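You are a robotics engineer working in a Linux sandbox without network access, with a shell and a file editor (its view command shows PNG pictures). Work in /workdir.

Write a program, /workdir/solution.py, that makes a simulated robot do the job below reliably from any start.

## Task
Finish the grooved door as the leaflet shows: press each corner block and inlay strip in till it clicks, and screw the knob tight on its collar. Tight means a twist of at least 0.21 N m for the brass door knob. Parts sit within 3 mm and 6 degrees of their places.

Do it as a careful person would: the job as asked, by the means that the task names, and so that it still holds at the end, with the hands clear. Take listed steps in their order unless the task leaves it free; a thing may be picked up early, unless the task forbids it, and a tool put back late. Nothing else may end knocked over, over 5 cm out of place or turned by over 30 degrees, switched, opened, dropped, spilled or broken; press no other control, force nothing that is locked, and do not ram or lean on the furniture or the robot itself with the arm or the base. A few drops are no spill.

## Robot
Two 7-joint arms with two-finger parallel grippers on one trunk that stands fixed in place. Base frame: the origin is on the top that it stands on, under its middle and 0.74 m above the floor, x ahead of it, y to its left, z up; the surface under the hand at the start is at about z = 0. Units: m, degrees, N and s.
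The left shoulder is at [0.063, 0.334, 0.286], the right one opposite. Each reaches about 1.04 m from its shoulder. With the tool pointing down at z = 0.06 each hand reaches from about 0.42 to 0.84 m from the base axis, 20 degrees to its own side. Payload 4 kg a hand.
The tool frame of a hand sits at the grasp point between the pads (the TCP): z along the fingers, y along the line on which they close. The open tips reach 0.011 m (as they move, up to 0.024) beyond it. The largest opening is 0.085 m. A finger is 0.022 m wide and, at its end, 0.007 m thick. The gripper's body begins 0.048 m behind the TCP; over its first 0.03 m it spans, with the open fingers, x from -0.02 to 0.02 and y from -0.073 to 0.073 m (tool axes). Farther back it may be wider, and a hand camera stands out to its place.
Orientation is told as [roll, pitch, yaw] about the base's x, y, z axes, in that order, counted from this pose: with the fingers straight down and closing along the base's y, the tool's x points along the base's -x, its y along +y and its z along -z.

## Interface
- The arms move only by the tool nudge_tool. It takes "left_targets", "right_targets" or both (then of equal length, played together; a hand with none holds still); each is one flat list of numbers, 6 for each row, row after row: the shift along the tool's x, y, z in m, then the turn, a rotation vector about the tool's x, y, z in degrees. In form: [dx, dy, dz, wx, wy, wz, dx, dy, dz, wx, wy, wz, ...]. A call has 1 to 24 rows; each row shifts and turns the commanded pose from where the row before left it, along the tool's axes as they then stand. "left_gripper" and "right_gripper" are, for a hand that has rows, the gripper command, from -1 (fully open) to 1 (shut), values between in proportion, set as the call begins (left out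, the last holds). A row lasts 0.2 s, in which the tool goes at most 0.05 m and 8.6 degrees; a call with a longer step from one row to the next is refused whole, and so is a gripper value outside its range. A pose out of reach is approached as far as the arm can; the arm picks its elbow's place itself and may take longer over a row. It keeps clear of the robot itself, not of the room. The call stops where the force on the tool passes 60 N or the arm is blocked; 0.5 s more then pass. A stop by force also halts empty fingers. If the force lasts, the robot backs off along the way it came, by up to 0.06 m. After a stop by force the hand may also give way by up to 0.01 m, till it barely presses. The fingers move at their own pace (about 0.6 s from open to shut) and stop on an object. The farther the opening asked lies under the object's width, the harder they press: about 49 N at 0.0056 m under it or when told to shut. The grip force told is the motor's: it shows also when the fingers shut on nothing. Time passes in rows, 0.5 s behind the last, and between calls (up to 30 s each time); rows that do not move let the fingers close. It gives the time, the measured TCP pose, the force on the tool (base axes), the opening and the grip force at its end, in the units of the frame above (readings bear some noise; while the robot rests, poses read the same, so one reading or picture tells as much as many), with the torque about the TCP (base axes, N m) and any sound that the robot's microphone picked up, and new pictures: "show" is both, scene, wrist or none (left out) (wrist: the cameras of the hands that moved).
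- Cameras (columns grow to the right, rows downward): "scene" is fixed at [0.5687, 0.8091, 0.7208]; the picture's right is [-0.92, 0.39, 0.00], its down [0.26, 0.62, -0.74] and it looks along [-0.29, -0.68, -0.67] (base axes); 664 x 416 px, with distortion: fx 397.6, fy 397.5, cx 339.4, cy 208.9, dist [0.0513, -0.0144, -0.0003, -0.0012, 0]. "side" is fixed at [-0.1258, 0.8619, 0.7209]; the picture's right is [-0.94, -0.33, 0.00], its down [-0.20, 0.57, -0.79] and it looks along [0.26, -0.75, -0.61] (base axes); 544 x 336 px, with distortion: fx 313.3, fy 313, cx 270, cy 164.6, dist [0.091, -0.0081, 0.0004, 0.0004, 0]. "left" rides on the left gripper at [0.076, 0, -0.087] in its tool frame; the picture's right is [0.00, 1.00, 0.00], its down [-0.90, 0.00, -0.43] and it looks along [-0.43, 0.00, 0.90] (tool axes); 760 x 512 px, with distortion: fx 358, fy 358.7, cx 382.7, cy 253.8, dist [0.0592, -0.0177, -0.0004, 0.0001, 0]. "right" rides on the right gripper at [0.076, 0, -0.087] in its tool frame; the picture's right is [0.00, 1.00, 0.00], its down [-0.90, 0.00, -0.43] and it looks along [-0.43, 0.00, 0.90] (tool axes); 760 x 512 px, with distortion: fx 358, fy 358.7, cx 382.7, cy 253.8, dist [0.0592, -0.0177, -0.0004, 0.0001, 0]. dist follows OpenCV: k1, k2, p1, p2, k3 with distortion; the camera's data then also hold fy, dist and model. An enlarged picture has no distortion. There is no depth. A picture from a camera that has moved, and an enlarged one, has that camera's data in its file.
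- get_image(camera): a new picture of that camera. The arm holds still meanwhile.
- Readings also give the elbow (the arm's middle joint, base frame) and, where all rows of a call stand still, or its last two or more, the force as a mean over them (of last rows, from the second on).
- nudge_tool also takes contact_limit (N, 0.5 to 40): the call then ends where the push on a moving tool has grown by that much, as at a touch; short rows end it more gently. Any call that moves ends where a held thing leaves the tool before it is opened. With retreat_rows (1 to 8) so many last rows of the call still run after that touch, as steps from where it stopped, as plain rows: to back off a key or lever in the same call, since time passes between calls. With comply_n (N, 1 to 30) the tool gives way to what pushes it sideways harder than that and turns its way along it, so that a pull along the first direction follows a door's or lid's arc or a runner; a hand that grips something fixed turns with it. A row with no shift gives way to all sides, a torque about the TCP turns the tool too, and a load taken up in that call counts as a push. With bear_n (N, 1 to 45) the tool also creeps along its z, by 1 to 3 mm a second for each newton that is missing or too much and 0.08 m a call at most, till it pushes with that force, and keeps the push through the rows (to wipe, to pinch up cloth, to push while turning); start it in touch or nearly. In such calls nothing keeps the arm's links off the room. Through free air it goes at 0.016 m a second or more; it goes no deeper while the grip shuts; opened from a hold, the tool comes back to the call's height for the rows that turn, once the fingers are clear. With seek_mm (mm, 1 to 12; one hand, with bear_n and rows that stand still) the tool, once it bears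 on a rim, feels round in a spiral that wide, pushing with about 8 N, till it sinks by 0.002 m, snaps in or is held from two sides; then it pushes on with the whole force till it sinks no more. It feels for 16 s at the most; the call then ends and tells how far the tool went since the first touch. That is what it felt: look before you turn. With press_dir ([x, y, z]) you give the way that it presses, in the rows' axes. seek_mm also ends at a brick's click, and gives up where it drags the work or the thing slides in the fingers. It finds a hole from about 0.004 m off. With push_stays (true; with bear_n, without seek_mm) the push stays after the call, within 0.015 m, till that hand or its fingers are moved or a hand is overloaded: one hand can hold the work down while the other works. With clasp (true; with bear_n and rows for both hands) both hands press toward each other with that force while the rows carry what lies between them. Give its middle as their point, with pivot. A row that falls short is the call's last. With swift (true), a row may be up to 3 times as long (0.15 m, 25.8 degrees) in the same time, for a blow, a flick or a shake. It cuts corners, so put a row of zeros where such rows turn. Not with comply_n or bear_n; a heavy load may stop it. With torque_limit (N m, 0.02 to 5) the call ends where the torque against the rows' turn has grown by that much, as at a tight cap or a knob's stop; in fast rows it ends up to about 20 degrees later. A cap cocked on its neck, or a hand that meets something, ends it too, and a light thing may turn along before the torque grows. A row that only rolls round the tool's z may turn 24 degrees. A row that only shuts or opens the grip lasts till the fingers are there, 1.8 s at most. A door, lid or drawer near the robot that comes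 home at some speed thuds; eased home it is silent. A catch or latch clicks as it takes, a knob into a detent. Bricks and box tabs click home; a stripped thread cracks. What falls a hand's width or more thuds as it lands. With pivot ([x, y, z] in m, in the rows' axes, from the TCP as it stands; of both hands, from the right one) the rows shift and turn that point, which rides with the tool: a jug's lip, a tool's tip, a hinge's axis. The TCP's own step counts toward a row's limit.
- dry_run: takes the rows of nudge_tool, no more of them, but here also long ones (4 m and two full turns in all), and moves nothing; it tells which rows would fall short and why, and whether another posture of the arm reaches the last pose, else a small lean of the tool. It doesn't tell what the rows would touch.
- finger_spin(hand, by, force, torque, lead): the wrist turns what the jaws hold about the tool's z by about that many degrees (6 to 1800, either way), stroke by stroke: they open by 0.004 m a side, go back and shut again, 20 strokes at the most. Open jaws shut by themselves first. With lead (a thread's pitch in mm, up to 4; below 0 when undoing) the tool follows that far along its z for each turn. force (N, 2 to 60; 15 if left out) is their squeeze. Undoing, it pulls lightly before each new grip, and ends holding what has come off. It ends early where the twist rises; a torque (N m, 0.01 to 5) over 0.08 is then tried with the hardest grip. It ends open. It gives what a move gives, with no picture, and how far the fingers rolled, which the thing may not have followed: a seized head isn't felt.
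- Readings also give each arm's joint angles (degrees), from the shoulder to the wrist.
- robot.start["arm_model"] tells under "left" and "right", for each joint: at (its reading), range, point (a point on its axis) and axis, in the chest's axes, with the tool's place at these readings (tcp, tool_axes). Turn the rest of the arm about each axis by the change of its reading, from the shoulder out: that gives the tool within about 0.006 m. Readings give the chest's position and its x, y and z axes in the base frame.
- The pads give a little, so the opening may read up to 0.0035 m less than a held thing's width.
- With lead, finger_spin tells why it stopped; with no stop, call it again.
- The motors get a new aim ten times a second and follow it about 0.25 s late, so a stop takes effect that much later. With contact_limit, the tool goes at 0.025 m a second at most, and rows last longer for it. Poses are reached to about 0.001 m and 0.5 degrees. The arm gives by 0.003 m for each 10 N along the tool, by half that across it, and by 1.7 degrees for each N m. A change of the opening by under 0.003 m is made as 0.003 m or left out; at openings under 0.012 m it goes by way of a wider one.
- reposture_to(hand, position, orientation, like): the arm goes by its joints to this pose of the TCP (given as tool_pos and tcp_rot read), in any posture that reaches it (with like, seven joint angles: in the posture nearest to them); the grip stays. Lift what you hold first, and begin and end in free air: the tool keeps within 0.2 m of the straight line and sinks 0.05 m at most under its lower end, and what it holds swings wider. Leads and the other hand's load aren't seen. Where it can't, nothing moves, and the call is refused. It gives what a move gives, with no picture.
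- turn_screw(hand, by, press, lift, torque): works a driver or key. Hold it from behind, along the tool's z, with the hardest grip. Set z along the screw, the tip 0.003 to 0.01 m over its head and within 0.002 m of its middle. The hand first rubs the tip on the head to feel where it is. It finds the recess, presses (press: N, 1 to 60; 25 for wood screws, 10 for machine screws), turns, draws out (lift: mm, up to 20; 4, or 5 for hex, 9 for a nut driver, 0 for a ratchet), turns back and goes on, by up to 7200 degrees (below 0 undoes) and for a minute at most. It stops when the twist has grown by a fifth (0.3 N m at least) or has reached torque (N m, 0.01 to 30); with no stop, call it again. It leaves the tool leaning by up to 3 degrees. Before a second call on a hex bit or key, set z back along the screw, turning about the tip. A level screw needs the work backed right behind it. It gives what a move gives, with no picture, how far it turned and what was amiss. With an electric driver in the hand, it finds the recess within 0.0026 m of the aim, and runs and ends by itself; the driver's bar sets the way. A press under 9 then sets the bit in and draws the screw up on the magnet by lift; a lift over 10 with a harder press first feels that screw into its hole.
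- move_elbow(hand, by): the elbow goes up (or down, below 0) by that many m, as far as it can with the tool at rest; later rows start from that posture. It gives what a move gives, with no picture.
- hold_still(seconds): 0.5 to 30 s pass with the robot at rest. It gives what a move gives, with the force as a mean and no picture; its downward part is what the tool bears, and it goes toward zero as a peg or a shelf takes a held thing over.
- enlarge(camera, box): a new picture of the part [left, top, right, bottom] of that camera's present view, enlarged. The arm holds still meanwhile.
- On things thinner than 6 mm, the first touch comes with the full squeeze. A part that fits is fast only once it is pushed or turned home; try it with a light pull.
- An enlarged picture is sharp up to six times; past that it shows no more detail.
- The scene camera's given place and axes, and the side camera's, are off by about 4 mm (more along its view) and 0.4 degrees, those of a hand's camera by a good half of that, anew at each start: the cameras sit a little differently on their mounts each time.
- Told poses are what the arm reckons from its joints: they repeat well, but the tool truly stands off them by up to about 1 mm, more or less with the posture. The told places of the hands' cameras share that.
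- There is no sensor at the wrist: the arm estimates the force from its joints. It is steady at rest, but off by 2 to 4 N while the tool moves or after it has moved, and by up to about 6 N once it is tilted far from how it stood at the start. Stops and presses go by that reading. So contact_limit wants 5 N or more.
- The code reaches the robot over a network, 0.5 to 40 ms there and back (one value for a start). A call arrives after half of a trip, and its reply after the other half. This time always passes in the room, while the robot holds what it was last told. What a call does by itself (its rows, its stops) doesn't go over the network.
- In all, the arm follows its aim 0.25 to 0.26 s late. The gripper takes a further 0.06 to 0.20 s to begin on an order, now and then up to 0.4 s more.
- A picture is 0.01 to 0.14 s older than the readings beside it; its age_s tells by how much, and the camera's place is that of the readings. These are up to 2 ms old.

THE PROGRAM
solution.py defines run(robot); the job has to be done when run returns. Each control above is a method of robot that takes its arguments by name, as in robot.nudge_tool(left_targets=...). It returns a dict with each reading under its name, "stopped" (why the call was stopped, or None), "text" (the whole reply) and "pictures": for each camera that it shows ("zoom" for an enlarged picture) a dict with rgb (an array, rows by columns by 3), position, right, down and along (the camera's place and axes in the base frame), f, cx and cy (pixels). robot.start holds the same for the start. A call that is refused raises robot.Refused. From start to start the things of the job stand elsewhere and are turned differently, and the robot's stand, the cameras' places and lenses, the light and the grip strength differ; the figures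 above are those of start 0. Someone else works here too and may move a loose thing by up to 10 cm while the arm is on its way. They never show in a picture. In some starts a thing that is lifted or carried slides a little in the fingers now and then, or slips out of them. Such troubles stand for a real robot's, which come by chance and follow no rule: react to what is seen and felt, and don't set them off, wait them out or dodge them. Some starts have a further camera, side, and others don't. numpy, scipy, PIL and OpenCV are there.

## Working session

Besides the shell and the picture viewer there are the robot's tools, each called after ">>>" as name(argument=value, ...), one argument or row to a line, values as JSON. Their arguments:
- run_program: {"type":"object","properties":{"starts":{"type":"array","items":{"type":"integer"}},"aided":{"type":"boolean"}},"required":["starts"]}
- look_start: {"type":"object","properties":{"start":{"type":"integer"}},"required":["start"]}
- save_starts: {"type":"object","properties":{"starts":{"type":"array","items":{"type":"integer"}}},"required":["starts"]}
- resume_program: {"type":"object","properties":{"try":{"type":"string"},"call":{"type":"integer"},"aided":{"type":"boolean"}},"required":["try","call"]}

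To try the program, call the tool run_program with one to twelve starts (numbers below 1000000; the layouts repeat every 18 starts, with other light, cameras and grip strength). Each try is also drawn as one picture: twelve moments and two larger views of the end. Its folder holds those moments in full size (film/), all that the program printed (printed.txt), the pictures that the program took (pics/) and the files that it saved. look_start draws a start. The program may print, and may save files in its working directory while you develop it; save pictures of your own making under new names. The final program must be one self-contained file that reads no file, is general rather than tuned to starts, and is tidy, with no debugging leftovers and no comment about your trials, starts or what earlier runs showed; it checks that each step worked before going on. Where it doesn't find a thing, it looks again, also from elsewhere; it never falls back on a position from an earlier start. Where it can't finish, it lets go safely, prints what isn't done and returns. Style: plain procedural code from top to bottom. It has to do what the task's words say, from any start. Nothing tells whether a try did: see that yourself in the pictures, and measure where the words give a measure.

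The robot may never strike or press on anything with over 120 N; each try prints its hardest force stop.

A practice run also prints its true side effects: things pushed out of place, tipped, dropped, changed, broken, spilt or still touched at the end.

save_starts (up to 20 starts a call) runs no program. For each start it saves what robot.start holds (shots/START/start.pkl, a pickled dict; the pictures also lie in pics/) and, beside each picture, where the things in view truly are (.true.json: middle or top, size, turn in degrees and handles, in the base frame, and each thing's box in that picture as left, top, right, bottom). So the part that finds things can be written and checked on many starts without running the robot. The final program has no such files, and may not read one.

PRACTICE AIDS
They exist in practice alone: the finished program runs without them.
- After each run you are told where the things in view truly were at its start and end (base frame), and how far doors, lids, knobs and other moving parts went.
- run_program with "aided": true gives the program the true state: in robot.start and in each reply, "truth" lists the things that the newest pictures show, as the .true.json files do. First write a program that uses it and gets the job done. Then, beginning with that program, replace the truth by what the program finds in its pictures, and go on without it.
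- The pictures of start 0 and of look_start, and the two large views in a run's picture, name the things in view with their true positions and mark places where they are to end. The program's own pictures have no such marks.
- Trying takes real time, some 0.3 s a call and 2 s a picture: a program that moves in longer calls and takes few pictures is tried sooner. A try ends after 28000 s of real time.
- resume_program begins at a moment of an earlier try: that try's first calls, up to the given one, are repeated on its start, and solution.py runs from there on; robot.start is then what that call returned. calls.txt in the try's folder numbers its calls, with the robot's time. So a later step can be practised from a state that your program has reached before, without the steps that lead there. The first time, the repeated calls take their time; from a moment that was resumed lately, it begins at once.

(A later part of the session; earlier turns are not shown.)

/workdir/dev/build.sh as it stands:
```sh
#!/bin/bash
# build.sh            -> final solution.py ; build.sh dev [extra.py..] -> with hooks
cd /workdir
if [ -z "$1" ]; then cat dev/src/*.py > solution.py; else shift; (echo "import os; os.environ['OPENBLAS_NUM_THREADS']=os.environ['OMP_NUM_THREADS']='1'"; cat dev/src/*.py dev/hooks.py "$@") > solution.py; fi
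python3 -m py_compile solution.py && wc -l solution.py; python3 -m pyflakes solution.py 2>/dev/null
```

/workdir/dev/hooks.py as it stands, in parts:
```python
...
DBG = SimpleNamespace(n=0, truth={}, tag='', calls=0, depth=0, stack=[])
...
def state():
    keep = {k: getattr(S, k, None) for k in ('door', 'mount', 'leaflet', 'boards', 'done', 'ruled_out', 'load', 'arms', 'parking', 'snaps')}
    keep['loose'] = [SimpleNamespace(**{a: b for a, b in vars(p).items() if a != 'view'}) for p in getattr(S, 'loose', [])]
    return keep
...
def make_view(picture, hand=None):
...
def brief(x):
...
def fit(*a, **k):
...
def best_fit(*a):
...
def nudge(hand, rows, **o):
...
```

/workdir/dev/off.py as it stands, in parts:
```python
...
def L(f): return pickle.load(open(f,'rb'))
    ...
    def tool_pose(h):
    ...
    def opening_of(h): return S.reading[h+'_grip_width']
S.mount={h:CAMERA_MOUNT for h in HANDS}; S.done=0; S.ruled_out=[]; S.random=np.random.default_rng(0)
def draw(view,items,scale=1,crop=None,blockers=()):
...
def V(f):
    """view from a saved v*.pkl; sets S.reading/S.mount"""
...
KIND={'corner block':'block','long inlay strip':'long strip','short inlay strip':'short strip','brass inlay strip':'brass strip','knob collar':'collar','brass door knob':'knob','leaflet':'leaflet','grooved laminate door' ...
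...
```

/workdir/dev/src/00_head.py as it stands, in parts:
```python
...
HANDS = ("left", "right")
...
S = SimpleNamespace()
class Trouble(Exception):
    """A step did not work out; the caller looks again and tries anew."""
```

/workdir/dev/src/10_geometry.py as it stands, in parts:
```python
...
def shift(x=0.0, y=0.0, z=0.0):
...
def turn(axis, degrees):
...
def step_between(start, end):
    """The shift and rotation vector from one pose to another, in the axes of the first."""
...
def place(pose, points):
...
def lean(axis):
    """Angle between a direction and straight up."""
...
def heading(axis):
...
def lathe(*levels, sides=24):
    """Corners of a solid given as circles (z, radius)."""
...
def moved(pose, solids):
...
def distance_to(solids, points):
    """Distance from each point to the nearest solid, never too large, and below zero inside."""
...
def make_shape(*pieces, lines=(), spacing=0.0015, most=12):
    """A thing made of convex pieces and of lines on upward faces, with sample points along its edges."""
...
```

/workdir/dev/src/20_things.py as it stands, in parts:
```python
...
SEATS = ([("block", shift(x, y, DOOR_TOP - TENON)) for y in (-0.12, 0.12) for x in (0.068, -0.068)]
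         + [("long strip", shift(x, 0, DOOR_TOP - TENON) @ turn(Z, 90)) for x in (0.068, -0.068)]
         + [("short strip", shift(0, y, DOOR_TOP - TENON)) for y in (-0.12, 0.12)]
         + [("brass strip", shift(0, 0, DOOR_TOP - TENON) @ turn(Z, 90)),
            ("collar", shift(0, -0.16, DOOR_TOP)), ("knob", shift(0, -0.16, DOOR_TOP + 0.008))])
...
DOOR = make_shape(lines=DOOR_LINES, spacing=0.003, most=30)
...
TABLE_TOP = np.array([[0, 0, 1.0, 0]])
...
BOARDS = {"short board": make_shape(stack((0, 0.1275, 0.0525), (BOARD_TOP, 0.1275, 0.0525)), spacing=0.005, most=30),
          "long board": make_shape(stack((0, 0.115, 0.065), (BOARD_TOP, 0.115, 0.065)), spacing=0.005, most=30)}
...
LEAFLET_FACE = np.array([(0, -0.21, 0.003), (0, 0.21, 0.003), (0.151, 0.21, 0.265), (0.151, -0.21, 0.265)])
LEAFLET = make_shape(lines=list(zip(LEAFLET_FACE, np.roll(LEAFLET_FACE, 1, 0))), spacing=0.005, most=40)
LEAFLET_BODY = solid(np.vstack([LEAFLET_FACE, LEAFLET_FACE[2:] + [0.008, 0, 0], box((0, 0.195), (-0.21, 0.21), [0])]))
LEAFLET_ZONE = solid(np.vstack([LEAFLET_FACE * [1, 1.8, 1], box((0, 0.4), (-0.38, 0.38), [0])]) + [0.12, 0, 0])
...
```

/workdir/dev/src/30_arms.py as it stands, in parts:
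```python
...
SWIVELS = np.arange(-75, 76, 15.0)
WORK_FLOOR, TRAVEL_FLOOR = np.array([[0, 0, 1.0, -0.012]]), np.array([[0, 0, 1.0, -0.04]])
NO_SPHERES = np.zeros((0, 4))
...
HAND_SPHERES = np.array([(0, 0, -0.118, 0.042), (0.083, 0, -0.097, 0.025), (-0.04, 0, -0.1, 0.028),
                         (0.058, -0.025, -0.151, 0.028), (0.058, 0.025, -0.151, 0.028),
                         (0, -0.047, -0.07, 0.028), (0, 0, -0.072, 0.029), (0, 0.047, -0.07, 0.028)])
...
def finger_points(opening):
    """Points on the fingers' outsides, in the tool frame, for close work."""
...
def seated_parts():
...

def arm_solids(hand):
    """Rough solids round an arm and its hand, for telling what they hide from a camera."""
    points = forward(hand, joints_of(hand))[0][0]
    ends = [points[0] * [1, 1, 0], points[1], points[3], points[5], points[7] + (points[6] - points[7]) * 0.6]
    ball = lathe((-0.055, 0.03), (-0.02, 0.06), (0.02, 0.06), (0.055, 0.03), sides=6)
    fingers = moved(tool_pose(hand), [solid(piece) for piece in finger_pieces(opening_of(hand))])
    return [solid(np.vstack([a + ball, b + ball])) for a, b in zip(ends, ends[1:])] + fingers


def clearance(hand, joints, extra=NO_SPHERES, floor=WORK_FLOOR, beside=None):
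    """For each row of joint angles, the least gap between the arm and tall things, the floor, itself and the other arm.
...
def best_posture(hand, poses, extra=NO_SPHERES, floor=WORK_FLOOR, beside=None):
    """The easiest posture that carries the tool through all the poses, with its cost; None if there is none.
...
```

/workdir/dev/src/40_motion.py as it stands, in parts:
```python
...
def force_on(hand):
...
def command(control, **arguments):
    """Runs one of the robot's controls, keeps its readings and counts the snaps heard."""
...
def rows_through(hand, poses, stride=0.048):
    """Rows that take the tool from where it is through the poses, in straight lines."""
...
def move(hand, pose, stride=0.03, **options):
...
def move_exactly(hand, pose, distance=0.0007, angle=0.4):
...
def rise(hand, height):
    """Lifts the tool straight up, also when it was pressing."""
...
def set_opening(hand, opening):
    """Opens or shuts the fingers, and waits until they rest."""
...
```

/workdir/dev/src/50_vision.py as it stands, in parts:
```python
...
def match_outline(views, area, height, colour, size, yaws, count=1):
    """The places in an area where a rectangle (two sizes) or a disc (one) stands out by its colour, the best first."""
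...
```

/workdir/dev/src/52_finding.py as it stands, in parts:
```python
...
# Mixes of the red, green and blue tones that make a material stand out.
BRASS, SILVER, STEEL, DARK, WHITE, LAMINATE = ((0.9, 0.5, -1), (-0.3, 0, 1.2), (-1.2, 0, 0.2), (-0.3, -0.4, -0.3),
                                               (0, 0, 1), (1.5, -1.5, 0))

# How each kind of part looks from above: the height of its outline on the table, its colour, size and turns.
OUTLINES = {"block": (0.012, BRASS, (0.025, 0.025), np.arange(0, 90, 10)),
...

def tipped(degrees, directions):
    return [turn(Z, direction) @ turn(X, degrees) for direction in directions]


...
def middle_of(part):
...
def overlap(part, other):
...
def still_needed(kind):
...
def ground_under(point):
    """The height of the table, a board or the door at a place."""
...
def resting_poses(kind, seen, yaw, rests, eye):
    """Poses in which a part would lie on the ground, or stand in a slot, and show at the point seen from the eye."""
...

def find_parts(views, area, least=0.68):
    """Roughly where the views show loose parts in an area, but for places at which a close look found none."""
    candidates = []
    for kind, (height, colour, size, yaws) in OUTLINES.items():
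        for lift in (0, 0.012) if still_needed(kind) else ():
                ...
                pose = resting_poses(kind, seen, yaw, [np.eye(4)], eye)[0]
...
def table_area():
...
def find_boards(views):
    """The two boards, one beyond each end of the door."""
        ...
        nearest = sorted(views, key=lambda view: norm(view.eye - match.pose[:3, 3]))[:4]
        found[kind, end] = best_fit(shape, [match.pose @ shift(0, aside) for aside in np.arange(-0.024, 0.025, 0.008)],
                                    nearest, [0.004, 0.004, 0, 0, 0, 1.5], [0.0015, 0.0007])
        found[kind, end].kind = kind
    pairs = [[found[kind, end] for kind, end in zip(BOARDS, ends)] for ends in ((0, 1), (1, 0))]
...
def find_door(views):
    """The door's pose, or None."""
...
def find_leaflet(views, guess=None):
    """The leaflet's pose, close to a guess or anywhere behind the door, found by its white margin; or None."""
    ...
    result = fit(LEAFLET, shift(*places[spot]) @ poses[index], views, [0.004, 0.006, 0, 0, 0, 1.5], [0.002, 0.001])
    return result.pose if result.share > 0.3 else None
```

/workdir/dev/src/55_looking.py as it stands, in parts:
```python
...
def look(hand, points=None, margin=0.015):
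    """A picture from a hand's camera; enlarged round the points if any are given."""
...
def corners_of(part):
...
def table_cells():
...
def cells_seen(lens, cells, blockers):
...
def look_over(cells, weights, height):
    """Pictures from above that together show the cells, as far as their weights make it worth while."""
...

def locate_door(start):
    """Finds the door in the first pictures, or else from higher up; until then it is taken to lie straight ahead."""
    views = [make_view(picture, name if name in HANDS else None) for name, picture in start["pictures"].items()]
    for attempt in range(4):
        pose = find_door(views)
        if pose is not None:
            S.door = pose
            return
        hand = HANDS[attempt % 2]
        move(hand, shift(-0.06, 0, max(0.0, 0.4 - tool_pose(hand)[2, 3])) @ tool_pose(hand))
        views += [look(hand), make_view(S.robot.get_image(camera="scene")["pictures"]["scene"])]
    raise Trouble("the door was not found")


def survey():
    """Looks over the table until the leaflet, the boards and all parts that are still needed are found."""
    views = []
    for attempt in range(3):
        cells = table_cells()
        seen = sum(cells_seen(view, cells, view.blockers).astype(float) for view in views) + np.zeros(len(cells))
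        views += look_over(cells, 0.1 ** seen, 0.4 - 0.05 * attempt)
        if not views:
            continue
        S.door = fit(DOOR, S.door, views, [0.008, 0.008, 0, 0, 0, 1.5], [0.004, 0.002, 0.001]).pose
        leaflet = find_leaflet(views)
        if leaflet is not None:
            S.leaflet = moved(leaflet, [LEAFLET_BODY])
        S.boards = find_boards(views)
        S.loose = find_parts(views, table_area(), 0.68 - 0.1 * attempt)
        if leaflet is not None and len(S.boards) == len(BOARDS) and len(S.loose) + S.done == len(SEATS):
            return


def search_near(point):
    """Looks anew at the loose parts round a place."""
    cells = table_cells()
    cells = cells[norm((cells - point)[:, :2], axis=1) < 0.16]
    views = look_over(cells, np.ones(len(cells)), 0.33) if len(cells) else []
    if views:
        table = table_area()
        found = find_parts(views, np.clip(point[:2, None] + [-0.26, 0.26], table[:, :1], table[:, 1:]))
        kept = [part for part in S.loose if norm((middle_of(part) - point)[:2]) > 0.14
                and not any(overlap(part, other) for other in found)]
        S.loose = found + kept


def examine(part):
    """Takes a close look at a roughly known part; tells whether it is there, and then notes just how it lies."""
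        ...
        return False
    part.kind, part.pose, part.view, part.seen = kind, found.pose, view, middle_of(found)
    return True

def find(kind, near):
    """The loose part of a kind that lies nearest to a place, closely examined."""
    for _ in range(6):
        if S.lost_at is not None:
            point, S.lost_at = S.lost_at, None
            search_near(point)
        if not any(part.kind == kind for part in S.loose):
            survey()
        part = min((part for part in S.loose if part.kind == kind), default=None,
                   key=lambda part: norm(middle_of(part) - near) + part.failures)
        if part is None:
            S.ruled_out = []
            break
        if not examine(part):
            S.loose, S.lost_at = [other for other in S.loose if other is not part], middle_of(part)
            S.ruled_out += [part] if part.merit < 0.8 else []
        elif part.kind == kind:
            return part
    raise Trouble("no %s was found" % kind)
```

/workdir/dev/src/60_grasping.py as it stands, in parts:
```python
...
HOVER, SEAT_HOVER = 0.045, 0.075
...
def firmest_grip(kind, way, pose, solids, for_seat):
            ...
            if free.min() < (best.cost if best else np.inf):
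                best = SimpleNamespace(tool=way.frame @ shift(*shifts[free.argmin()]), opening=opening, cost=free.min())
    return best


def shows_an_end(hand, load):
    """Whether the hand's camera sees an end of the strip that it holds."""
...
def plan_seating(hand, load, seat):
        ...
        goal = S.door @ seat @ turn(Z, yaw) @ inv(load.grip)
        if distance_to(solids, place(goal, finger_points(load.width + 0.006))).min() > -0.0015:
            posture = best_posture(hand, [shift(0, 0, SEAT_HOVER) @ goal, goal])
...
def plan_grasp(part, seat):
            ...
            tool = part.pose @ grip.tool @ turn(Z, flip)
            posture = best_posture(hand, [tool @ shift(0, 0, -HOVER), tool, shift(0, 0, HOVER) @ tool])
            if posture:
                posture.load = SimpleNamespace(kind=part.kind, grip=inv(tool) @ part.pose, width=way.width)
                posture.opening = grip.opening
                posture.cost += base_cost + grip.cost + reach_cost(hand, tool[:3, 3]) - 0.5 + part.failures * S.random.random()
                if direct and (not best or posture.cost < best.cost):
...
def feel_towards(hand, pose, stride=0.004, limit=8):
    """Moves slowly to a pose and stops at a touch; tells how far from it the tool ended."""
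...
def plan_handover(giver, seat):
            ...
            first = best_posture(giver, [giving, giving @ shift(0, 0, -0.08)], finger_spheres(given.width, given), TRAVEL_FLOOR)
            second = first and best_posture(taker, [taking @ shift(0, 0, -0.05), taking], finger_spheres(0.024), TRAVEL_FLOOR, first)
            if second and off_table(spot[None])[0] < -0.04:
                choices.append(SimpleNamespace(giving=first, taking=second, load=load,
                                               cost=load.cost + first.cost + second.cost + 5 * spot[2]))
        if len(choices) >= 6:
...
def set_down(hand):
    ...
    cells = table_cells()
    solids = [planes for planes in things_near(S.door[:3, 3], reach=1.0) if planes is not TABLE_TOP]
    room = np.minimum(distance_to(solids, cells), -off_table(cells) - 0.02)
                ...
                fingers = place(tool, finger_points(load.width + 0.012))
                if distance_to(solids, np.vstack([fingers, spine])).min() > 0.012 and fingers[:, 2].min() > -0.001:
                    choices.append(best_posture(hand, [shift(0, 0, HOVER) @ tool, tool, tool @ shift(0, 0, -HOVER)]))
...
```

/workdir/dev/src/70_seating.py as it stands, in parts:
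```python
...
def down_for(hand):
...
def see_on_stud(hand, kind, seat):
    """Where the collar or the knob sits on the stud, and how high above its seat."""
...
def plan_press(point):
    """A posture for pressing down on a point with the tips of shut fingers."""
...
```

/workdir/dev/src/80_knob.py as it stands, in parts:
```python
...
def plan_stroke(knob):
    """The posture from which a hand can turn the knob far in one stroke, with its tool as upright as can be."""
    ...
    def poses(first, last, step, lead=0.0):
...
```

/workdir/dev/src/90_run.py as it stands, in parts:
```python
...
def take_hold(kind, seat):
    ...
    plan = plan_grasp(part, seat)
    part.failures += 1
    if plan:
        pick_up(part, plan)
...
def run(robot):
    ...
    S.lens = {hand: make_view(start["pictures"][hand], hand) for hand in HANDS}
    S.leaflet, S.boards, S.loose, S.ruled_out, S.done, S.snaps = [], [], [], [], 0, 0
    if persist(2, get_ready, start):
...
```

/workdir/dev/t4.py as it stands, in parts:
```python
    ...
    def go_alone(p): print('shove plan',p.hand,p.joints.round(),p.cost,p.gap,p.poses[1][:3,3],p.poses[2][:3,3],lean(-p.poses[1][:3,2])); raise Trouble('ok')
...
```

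```bash
cd /workdir; cat > dev/ed.py <<'E'
def rep(f, old, new, count=1):
    p='/workdir/dev/src/'+f; s=open(p).read()
    assert s.count(old)>=1, (f, old)
    assert count!=1 or s.count(old)==1, ('many', f, old)
    open(p,'w').write(s.replace(old,new))
def redef(f, name, new):
    """replace a top-level function"""
    import re
    p='/workdir/dev/src/'+f; s=open(p).read()
    i=s.index('def %s('%name); i=s.index('\ndef %s('%name)+1
    m=re.search(r'\n\n\n(?=\S)', s[i:]); j=i+m.start() if m else len(s.rstrip('\n'))
    open(p,'w').write(s[:i]+new.strip('\n')+s[j:] if new.strip() else s[:i]+s[j+3:])
E
python3 - <<'E'
exec(open('/workdir/dev/ed.py').read())
# leaflet
redef('55_looking.py','locate_door','''
def locate_door(start):
    """Finds the door in the first pictures, or else from higher up; gives the views used."""
    views = [make_view(picture, name if name in HANDS else None) for name, picture in start["pictures"].items()]
    for attempt in range(4):
        S.door = find_door(views)
        if S.door is not None:
            return views
        hand = HANDS[attempt % 2]
        move(hand, shift(-0.06, 0, max(0.0, 0.4 - tool_pose(hand)[2, 3])) @ tool_pose(hand))
        views += [look(hand), make_view(S.robot.get_image(camera="scene")["pictures"]["scene"])]
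    raise Trouble("the door was not found")


def locate_leaflet(views, margin):
    """Finds the leaflet, or finds it better, and notes the room that it takes; tells whether the views show it."""
    pose = find_leaflet(views, S.leaflet_pose)
    if pose is not None:
        S.leaflet_pose, S.leaflet = pose, moved(pose, [LEAFLET_BODY - [0, 0, 0, margin]])
    return pose is not None
''')
redef('55_looking.py','survey','''
def survey():
    """Looks over the table until the leaflet, the boards and all parts that are still needed are found."""
    views = []
    for attempt in range(3):
        cells = table_cells()
        weights = 0.1 ** (sum(cells_seen(view, cells, view.blockers).astype(float) for view in views) + np.zeros(len(cells)))
        if S.leaflet_pose is not None:
            weights[cdist(cells, place(S.leaflet_pose, LEAFLET_FACE[:2])).min(1) < 0.08] *= 8
        views += look_over(cells, weights, 0.4 - 0.05 * attempt)
        if not views:
            continue
        S.door = fit(DOOR, S.door, views, [0.008, 0.008, 0, 0, 0, 1.5], [0.004, 0.002, 0.001]).pose
        has_leaflet = locate_leaflet(views, 0.001)
        S.boards = find_boards(views)
        S.loose, S.hunches = find_parts(views, table_area())
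        if has_leaflet and len(S.boards) == len(BOARDS) and len(S.loose) + S.done == len(SEATS):
            return
''')
redef('55_looking.py','search_near','''
def search_near(point):
    """Looks anew at the loose parts round a place."""
    cells = table_cells()
    cells = cells[norm((cells - point)[:, :2], axis=1) < 0.16]
    views = look_over(cells, np.ones(len(cells)), 0.33) if len(cells) else []
    if views:
        table = table_area()
        found, S.hunches = find_parts(views, np.clip(point[:2, None] + [-0.26, 0.26], table[:, :1], table[:, 1:]))
        kept = [part for part in S.loose if norm((middle_of(part) - point)[:2]) > 0.14
                and not any(overlap(part, other) for other in found)]
        S.loose = found + kept
        S.hunches = [part for part in S.hunches if not any(overlap(part, other) for other in kept)]
''')
redef('55_looking.py','find','''
def find(kind, near):
    """The loose part of a kind that lies nearest to a place, closely examined."""
    surveyed = False
    for _ in range(12):
        if S.lost_at is not None:
            point, S.lost_at = S.lost_at, None
            search_near(point)
        known = sorted((part for part in S.loose if part.kind == kind), key=lambda part: norm(middle_of(part) - near) + part.failures)
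        part = next(iter(known + [part for part in S.hunches if part.kind == kind]), None)
        if part is None and surveyed:
            break
        if part is None:
            survey()
            surveyed = True
            continue
        part.failures += 1
        is_there = examine(part)
        S.loose, S.hunches = ([other for other in parts if other is not part] for parts in (S.loose, S.hunches))
        if is_there:
            S.loose = [part] + [other for other in S.loose if norm(middle_of(other) - middle_of(part)) > 0.008]
            if part.kind == kind:
                return part
        elif part.merit > SURE:
            S.lost_at = middle_of(part)
        else:
            S.ruled_out.append(part)
    S.ruled_out = S.ruled_out[len(S.ruled_out) // 2:]
    raise Trouble("no %s was found" % kind)
''')
rep('55_looking.py','part.kind, part.pose, part.view, part.seen = kind, found.pose, view, middle_of(found)','part.kind, part.pose, part.view, part.seen, part.merit = kind, found.pose, view, middle_of(found), 1.0')
rep('90_run.py','    part.failures += 1\n','')
rep('60_grasping.py','+ part.failures * S.random.random()','+ (part.failures - 1) * S.random.random()')
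rep('90_run.py','''    locate_door(start)
    S.leaflet = moved(S.door, [LEAFLET_ZONE])
''','''    if not locate_leaflet(locate_door(start), 0.025):
        S.leaflet = moved(S.door, [LEAFLET_ZONE])
''')
rep('90_run.py','S.leaflet, S.boards, S.loose, S.ruled_out, S.done, S.snaps = [], [], [], [], 0, 0','S.leaflet_pose, S.leaflet, S.boards = None, [], []\n    S.loose, S.hunches, S.ruled_out, S.done, S.snaps = [], [], [], 0, 0')
# finder
rep('52_finding.py','''BRASS, SILVER, STEEL, DARK, WHITE, LAMINATE = ((0.9, 0.5, -1), (-0.3, 0, 1.2), (-1.2, 0, 0.2), (-0.3, -0.4, -0.3),
                                               (0, 0, 1), (1.5, -1.5, 0))''','''BRASS, SILVER, STEEL, BLUISH = (0.9, 0.5, -1), (-0.3, 0, 1.2), (-1.2, 0, 0.2), (-3, 0, 3)
DARK, LAMINATE = (-0.3, -0.4, -0.3), (1.5, -1.5, 0)''')
s=open('/workdir/dev/src/52_finding.py').read()
i=s.index('# How each kind of part looks'); j=s.index('def tipped')
s=s[:i]+'''# How the parts look from above: the kind, the height of its outline on the table, its colour, size and turns.
OUTLINES = [("block", 0.012, BRASS, (0.025, 0.025), np.arange(0, 90, 10)),
            ("knob", 0.022, BRASS, (0.031,), [0]),
            ("collar", 0.006, STEEL, (0.035,), [0]),
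            ("collar", 0.007, BLUISH, (0.035,), [0]),
            ("long strip", 0.011, SILVER, (0.215, 0.014), np.arange(0, 180, 2.5)),
            ("short strip", 0.011, SILVER, (0.111, 0.014), np.arange(0, 180, 4)),
            ("brass strip", 0.011, BRASS, (0.150, 0.014), np.arange(0, 180, 3))]

# How well an outline has to match to be worth a close look, to be taken for a part, and to leave no doubt.
FAINT, LIKELY, SURE = 0.45, 0.68, 0.8


'''+s[j:]
open('/workdir/dev/src/52_finding.py','w').write(s)
redef('52_finding.py','find_parts','''
def find_parts(views, area):
    """Roughly where the views show loose parts in an area, and hunches of where else some might lie.

    Places at which a close look found nothing are left out.
    """
    candidates = []
    for (kind, height, colour, size, yaws), lift in product(OUTLINES, (0, 0.012)):
        for match in match_outline(views, area, height + lift, colour, size, yaws, 7) if still_needed(kind) else ():
            seen, yaw = match.pose[:3, 3] + (height + lift) * Z, heading(match.pose[:3, 0])
            eye = min((view.eye for view in views), key=lambda eye: norm(eye - seen))
            pose = resting_poses(kind, seen, yaw, [np.eye(4)], eye)[0]
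            merit = match.response + 0.9 * max(0, size[0] - 0.111) - 0.04 * (lift > 0 and ground_under(seen) == 0)
            candidates.append(SimpleNamespace(kind=kind, pose=pose, seen=seen, yaw=yaw, merit=merit, failures=0))
    parts, hunches = [], []
    for part in sorted(candidates, key=lambda part: -part.merit):
        rivals = [other for other in hunches + S.ruled_out if other.kind == part.kind and part.merit < other.merit + 0.1]
        if part.merit > FAINT and not any(overlap(part, other) for other in parts + seated_parts() + rivals):
            if part.merit > LIKELY and sum(other.kind == part.kind for other in parts) < still_needed(part.kind):
                parts.append(part)
            elif sum(other.kind == part.kind for other in hunches) < 3:
                hunches.append(part)
    return parts, hunches
''')
rep('52_finding.py','''        found[kind, end] = best_fit(shape, [match.pose @ shift(0, aside) for aside in np.arange(-0.024, 0.025, 0.008)],
                                    nearest, [0.004, 0.004, 0, 0, 0, 1.5], [0.0015, 0.0007])
''','''        best = match
        for offsets in (np.outer(np.arange(-0.024, 0.025, 0.008), Y), np.outer(np.arange(-0.008, 0.009, 0.004), X)):
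            best = best_fit(shape, [best.pose @ shift(*offset) for offset in offsets], nearest,
                            [0.004, 0.004, 0, 0, 0, 1.5], [0.0015, 0.0007])
        found[kind, end] = best
''')
# clearance of the hand from low things
rep('30_arms.py','WORK_FLOOR, TRAVEL_FLOOR = np.array([[0, 0, 1.0, -0.012]]), np.array([[0, 0, 1.0, -0.04]])','TRAVEL_FLOOR = TABLE_TOP - [0, 0, 0, 0.04]')
rep('30_arms.py','WORK_FLOOR','TABLE_TOP',2)
rep('30_arms.py','def arm_solids(hand):','''def hand_fits(tool, solids):
    """Whether the hand's body and camera keep off the solids."""
    return (distance_to(solids, place(tool, HAND_SPHERES[:, :3])) - HAND_SPHERES[:, 3]).min() > 0.005


def arm_solids(hand):''')
rep('60_grasping.py','''        if distance_to(solids, place(goal, finger_points(load.width + 0.006))).min() > -0.0015:''','''        if distance_to(solids, place(goal, finger_points(load.width + 0.006))).min() > -0.0015 and hand_fits(goal, solids):''')
rep('60_grasping.py','''            posture = best_posture(hand, [tool @ shift(0, 0, -HOVER), tool, shift(0, 0, HOVER) @ tool])
''','''            posture = hand_fits(tool, solids) and best_posture(hand, [tool @ shift(0, 0, -HOVER), tool, shift(0, 0, HOVER) @ tool])
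''')
rep('60_grasping.py','''                if distance_to(solids, np.vstack([fingers, spine])).min() > 0.012 and fingers[:, 2].min() > -0.001:''','''                if distance_to(solids, np.vstack([fingers, spine])).min() > 0.012 and fingers[:, 2].min() > -0.001 and hand_fits(tool, solids):''')
rep('60_grasping.py','''                best = SimpleNamespace(tool=way.frame @ shift(*shifts[free.argmin()]), opening=opening, cost=free.min())
''','''                best = SimpleNamespace(tool=way.frame @ shift(*shifts[free.argmin()]), opening=opening, cost=free.min())
    if best:
        fingers = place(pose @ best.tool, finger_points(best.opening))
        best.cost += sum(0.5 for leeway in (0.003, 0.006) if distance_to(solids, fingers + lathe((0, leeway), sides=4)[:, None]).min() < 0)
''')
# handover with an open approach
rep('60_grasping.py','[taking @ shift(0, 0, -0.05), taking]','[taking @ shift(0, 0, -0.1), taking]')
rep('60_grasping.py','''                choices.append(SimpleNamespace(giving=first, taking=second, load=load,
                                               cost=load.cost + first.cost + second.cost + 5 * spot[2]))''','''                narrow = max(0, 1 - clearance(taker, second.joints, beside=first)[0] / 0.06)
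                choices.append(SimpleNamespace(giving=first, taking=second, load=load,
                                               cost=load.cost + first.cost + second.cost + 5 * spot[2] + 2 * narrow))''')
E
sed -i "s/('door', 'mount', 'leaflet', 'boards'/('door', 'mount', 'leaflet', 'leaflet_pose', 'boards'/" dev/hooks.py
sed -i "s/S.ruled_out=\[\];/S.ruled_out=[]; S.hunches=[]; S.leaflet_pose=None;/" dev/off.py
cat > dev/t5.py <<'E'
exec(open('/workdir/dev/off.py').read())
d='runs/012_start43'
for a,b in ((104,105),(107,108)):
    vs=[V(d+'/v%d.pkl'%k) for k in range(a,b+1)]; S.ruled_out=[]
    p,h=find_parts(vs,np.array([[0,0.5],[-0.75,-0.25]]))
    print([(x.kind,x.seen.round(3).tolist(),round(x.merit,2)) for x in p],[(x.kind,x.seen.round(3).tolist(),round(x.merit,2)) for x in h])
for n in (38,40,41,43,45,57):
    d='runs/012_start%d'%n
    vs=[V(f) for f in sorted(glob.glob(d+'/v0[012]*.pkl')) if L(f)['tag']=='survey']; S.done=0; S.ruled_out=[]
    T={}
    for v in vs:
        for t in v.truth: T.setdefault(KIND[t['name']],t)
    t=T['leaflet']; true=shift(*t['centre'][:2])@turn(Z,t['yaw']+90)@shift(-0.0965)
    S.door=fit(DOOR, S.door, vs, [0.008, 0.008, 0, 0, 0, 1.5], [0.004, 0.002, 0.001]).pose
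    for g in (None,true@shift(0.01,-0.02)):
        lf=find_leaflet(vs,g); print(n,'leaflet',None if lf is None else (step_between(true,lf)[[0,1,5]]*[1e3,1e3,1]).round(1),end=' ')
    S.leaflet=moved(true,[LEAFLET_BODY]); S.boards=find_boards(vs)
    print([((b.pose[:2,3]-T[b.kind]['centre'][:2])*1e3).round(1).tolist() for b in S.boards])
    p,h=find_parts(vs,table_area())
    print('   ',len(p),'min %.2f'%min(x.merit for x in p),[(x.kind,round(x.merit,2)) for x in h])
E
python3 dev/t5.py
```

```text
[('knob', [0.038, -0.506, 0.022], 0.95), ('collar', [0.242, -0.554, 0.019], 0.82)] [('collar', [0.364, -0.506, 0.006], 0.65), ('collar', [0.364, -0.588, 0.006], 0.63), ('collar', [0.14, -0.582, 0.018], 0.56), ('knob', [0.324, -0.348, 0.034], 0.47)]
[('knob', [0.038, -0.506, 0.022], 0.99), ('collar', [0.242, -0.552, 0.019], 0.91)] [('collar', [0.132, -0.584, 0.006], 0.61), ('collar', [0.13, -0.502, 0.006], 0.55), ('collar', [0.228, -0.5, 0.006], 0.55)]Traceback (most recent call last):
  File "/workdir/dev/t5.py", line 13, in <module>
    t=T['leaflet']; true=shift(*t['centre'][:2])@turn(Z,t['yaw']+90)@shift(-0.0965)
      ~^^^^^^^^^^^
KeyError: 'leaflet'
```

```bash
cd /workdir; python3 - <<'E'
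s=open('dev/t5.py').read()
i=s.index("d='runs/012_start43'"); j=s.index('for n in (38')
s=s[:i]+s[j:]
s=s.replace("""    for v in vs:
        for t in v.truth: T.setdefault(KIND[t['name']],t)
""","""    for f in glob.glob('shots/%d/pics/*.true.json'%(n%18)):
        for t in json.load(open(f))['things']: T.setdefault(KIND[t['name']],t)
    for v in vs:
        for t in v.truth: T.setdefault(KIND[t['name']],t)
""")
open('dev/t5.py','w').write(s)
E
python3 dev/t5.py
```

```text
38 leaflet [  1.8 -42.6  -0.3] 38 leaflet [  1.7 -35.7  -0.4] [[-1.1, 0.8], [0.2, 0.8]]
    11 min 0.86 [('collar', 0.65), ('collar', 0.64), ('collar', 0.62), ('brass strip', 0.61), ('brass strip', 0.6), ('long strip', 0.57), ('long strip', 0.57), ('brass strip', 0.56), ('block', 0.53), ('short strip', 0.5), ('short strip', 0.49)]
40 leaflet [0.5 0.1 0.1] 40 leaflet [0.5 0.1 0.1] [[-1.3, 1.3], [1.2, -1.4]]
    11 min 0.83 [('collar', 0.69), ('collar', 0.68), ('brass strip', 0.64), ('collar', 0.63), ('brass strip', 0.6), ('brass strip', 0.58), ('long strip', 0.57), ('short strip', 0.55), ('long strip', 0.54), ('long strip', 0.53), ('short strip', 0.49), ('block', 0.48), ('knob', 0.48)]
41 leaflet [ 2.8 -3.9  0.1] 41 leaflet [ 2.8 -6.5  0.1] [[-0.4, -0.8], [0.2, -0.5]]
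    11 min 0.87 [('knob', 0.92), ('collar', 0.7), ('brass strip', 0.64), ('collar', 0.63), ('collar', 0.61), ('brass strip', 0.58), ('brass strip', 0.57), ('block', 0.53), ('knob', 0.52)]
43 leaflet [1.8 1.2 0.3] 43 leaflet [1.8 1.2 0.2] [[-0.9, 0.1], [0.1, 1.4]]
    11 min 0.83 [('collar', 0.63), ('collar', 0.63), ('brass strip', 0.59), ('collar', 0.59), ('brass strip', 0.58), ('brass strip', 0.58), ('long strip', 0.53), ('short strip', 0.53), ('short strip', 0.52), ('long strip', 0.49), ('block', 0.49), ('knob', 0.49), ('long strip', 0.49), ('short strip', 0.46)]
45 leaflet [3.5 3.8 0.4] 45 leaflet [ 3.6 -3.7  0.3] [[-1.9, 1.5], [-1.4, 1.9]]
    11 min 0.78 [('knob', 0.9), ('collar', 0.7), ('collar', 0.7), ('brass strip', 0.62), ('long strip', 0.61), ('collar', 0.6), ('long strip', 0.59), ('brass strip', 0.58), ('brass strip', 0.54), ('block', 0.52), ('long strip', 0.51), ('short strip', 0.51), ('short strip', 0.5), ('knob', 0.49), ('block', 0.46), ('short strip', 0.46)]
57 leaflet [ 0.   1.2 -0.3] 57 leaflet [ 0.1  1.2 -0.3] [[-0.5, -0.9], [1.1, 0.0]]
    11 min 0.81 [('collar', 0.69), ('brass strip', 0.68), ('long strip', 0.66), ('collar', 0.63), ('brass strip', 0.63), ('collar', 0.6), ('brass strip', 0.6), ('short strip', 0.55), ('long strip', 0.55), ('long strip', 0.54), ('short strip', 0.54), ('short strip', 0.52), ('block', 0.5), ('block', 0.5), ('block', 0.47), ('knob', 0.47), ('knob', 0.45)]
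```

```bash
cd /workdir; python3 - <<'E'
exec(open('/workdir/dev/ed.py').read())
rep('52_finding.py','''            candidates.append(SimpleNamespace(kind=kind, pose=pose, seen=seen, yaw=yaw, merit=merit, failures=0))
''','''            part = SimpleNamespace(kind=kind, pose=pose, seen=seen, yaw=yaw, merit=merit, failures=0)
            part.merit -= 0.15 * sum(other.kind == kind and overlap(part, other) for other in S.not_there)
            candidates.append(part)
''')
rep('52_finding.py','''        rivals = [other for other in hunches + S.ruled_out if other.kind == part.kind and part.merit < other.merit + 0.1]
''','''        rivals = [other for other in hunches if other.kind == part.kind]
''')
rep('52_finding.py','elif sum(other.kind == part.kind for other in hunches) < 3:','elif len(rivals) < 3:')
rep('52_finding.py','found nothing are left out.','found nothing count for less.')
rep('55_looking.py','''        elif part.merit > SURE:
            S.lost_at = middle_of(part)
        else:
            S.ruled_out.append(part)
    S.ruled_out = S.ruled_out[len(S.ruled_out) // 2:]
''','''        else:
            S.not_there.append(part)
            S.lost_at = middle_of(part) if part.merit > SURE else None
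''')
rep('90_run.py','S.ruled_out','S.not_there')
rep('52_finding.py','''    return result.pose if result.share > 0.3 else None
''','''    sides = fit(LEAFLET_SIDES, result.pose, views, [0] * 6, [0.001])
    return result.pose if result.share > 0.3 and sides.share * sides.count > 10 else None
''')
rep('20_things.py','LEAFLET_BODY =','LEAFLET_SIDES = make_shape(lines=[LEAFLET_FACE[1:3], LEAFLET_FACE[::3]], spacing=0.005, most=40)\nLEAFLET_BODY =')
E
sed -i 's/ruled_out/not_there/g' dev/hooks.py dev/off.py dev/t5.py
sed -i "s/^for n in (38/_fit=fit\ndef fit(*a):\n    global last; last=_fit(*a); return last\nfor n in (38/; s/.round(1),end=' ')/.round(1),'%.2f %d'%(last.share,last.count),end=' ')/; s/\[(x.kind,round(x.merit,2)) for x in h\]/[(x.kind,x.seen.round(3),round(x.merit,2)) for x in p+h if x.kind=='knob']/" dev/t5.py; python3 dev/t5.py
```

```text
38 leaflet None 0.16 26 38 leaflet None 0.19 26 [[-1.1, 0.8], [0.2, 0.8]]
    11 min 0.86 [('knob', array([ 0.282, -0.375,  0.022]), 0.99)]
40 leaflet [0.5 0.1 0.1] 0.65 100 40 leaflet [0.5 0.1 0.1] 0.65 100 [[-1.3, 1.3], [1.2, -1.4]]
    11 min 0.83 [('knob', array([ 0.461, -0.415,  0.022]), 0.98), ('knob', array([ 0.423, -0.125,  0.022]), 0.48)]
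41 leaflet None 0.00 0 41 leaflet None 0.00 0 [[-0.4, -0.8], [0.2, -0.5]]
    11 min 0.87 [('knob', array([ 0.449, -0.342,  0.022]), 0.99), ('knob', array([0.469, 0.024, 0.022]), 0.92), ('knob', array([ 0.423, -0.028,  0.022]), 0.52)]
43 leaflet [1.8 1.2 0.3] 0.81 35 43 leaflet [1.8 1.2 0.2] 0.81 35 [[-0.9, 0.1], [0.1, 1.4]]
    11 min 0.83 [('knob', array([ 0.039, -0.506,  0.022]), 0.97), ('knob', array([0.303, 0.094, 0.022]), 0.49)]
45 leaflet [3.5 3.8 0.4] 0.78 27 45 leaflet [ 3.6 -3.7  0.3] 0.83 24 [[-1.9, 1.5], [-1.4, 1.9]]
    11 min 0.78 [('knob', array([ 0.375, -0.289,  0.022]), 0.98), ('knob', array([ 0.497, -0.155,  0.022]), 0.9), ('knob', array([ 0.423, -0.025,  0.022]), 0.49)]
57 leaflet [ 0.   1.2 -0.3] 0.72 160 57 leaflet [ 0.1  1.2 -0.3] 0.72 160 [[-0.5, -0.9], [1.1, 0.0]]
    11 min 0.81 [('knob', array([ 0.506, -0.318,  0.022]), 0.99), ('knob', array([ 0.374, -0.178,  0.022]), 0.47), ('knob', array([0.262, 0.202, 0.022]), 0.45)]
```

```bash
cd /workdir; cat > dev/exp2.py <<'E'

SEATS = SEATS[9:] + SEATS[:9]
class Done(Exception): pass
def knob_truth(hand):
    look(hand)
    return [(t['centre'][2], t['yaw']) for t in DBG.truth if 'door knob' in t['name']]
_fit_part = fit_part
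def fit_part(kind, seat):
    _fit_part(kind, seat)
    if kind != 'knob': return
    plan = plan_stroke(S.door @ seat); hand = plan.hand
    set_opening(hand, 0.046); go_alone(plan)
    middle, _ = see_on_stud(hand, "knob", seat)
    knob = shift(*(middle - (S.door @ seat)[:3, 3])[:2]) @ S.door @ seat
    move_exactly(hand, knob @ turn(Z, -60) @ plan.grip @ shift(0, 0, -0.03))
    move_exactly(hand, knob @ turn(Z, -60) @ plan.grip)
    out = [knob_truth(hand)]
    if lean(-tool_pose(hand)[:3, 2]) < 3:
        for tq in (0.15, 0.21, 0.28, 0.35, 0.45, 0.6):
            r = command('finger_spin', hand=hand, by=30, force=20, torque=tq, lead=1)
            out.append((tq, knob_truth(hand)))
    print('KNOB', out)
    set_opening(hand, 0.046); rise(hand, 0.06)
    S.done += 1
    for kind, ways in (('short strip', (Y, X)), ('block', (X,))):
        for w, force in zip(ways, (6, 10)):
            part = find(kind, np.array([0.3, -0.3, 0]))
            before = middle_of(part); top = corners_of(part)[:, 2].max()
            way = place(turn(Z, part.yaw), w)
            if way @ (np.array([0.3, -0.42, 0]) - before) < 0: way = -way
            plan = plan_press(np.r_[before[:2], top]); hand = plan.hand
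            go_alone(plan); set_opening(hand, 0)
            feel_towards(hand, shift(0, 0, -0.004) @ plan.poses[1], 0.004, 5)
            nudge(hand, [np.zeros(6)] * 3, bear_n=force, press_dir=down_for(hand))
            a = tool_pose(hand)
            nudge(hand, rows_through(hand, [shift(*(0.02 * way)) @ a], 0.002), bear_n=force, press_dir=down_for(hand))
            b = tool_pose(hand); F = force_on(hand)
            rise(hand, 0.04)
            part.pose = shift(*(0.01 * way)) @ part.pose; part.seen = middle_of(part)
            ok = examine(part)
            print('DRAG', kind, force, 'tool', ((b - a)[:3, 3] * 1e3).round(1), 'F', F, 'part', ok, ((middle_of(part) - before) * 1e3).round(1), brief(part.pose))
    raise Done
_run2 = run
def run(robot):
    try: _run2(robot)
    except Done: pass
E
dev/build.sh dev dev/exp2.py
```

```text
2020 solution.py
```

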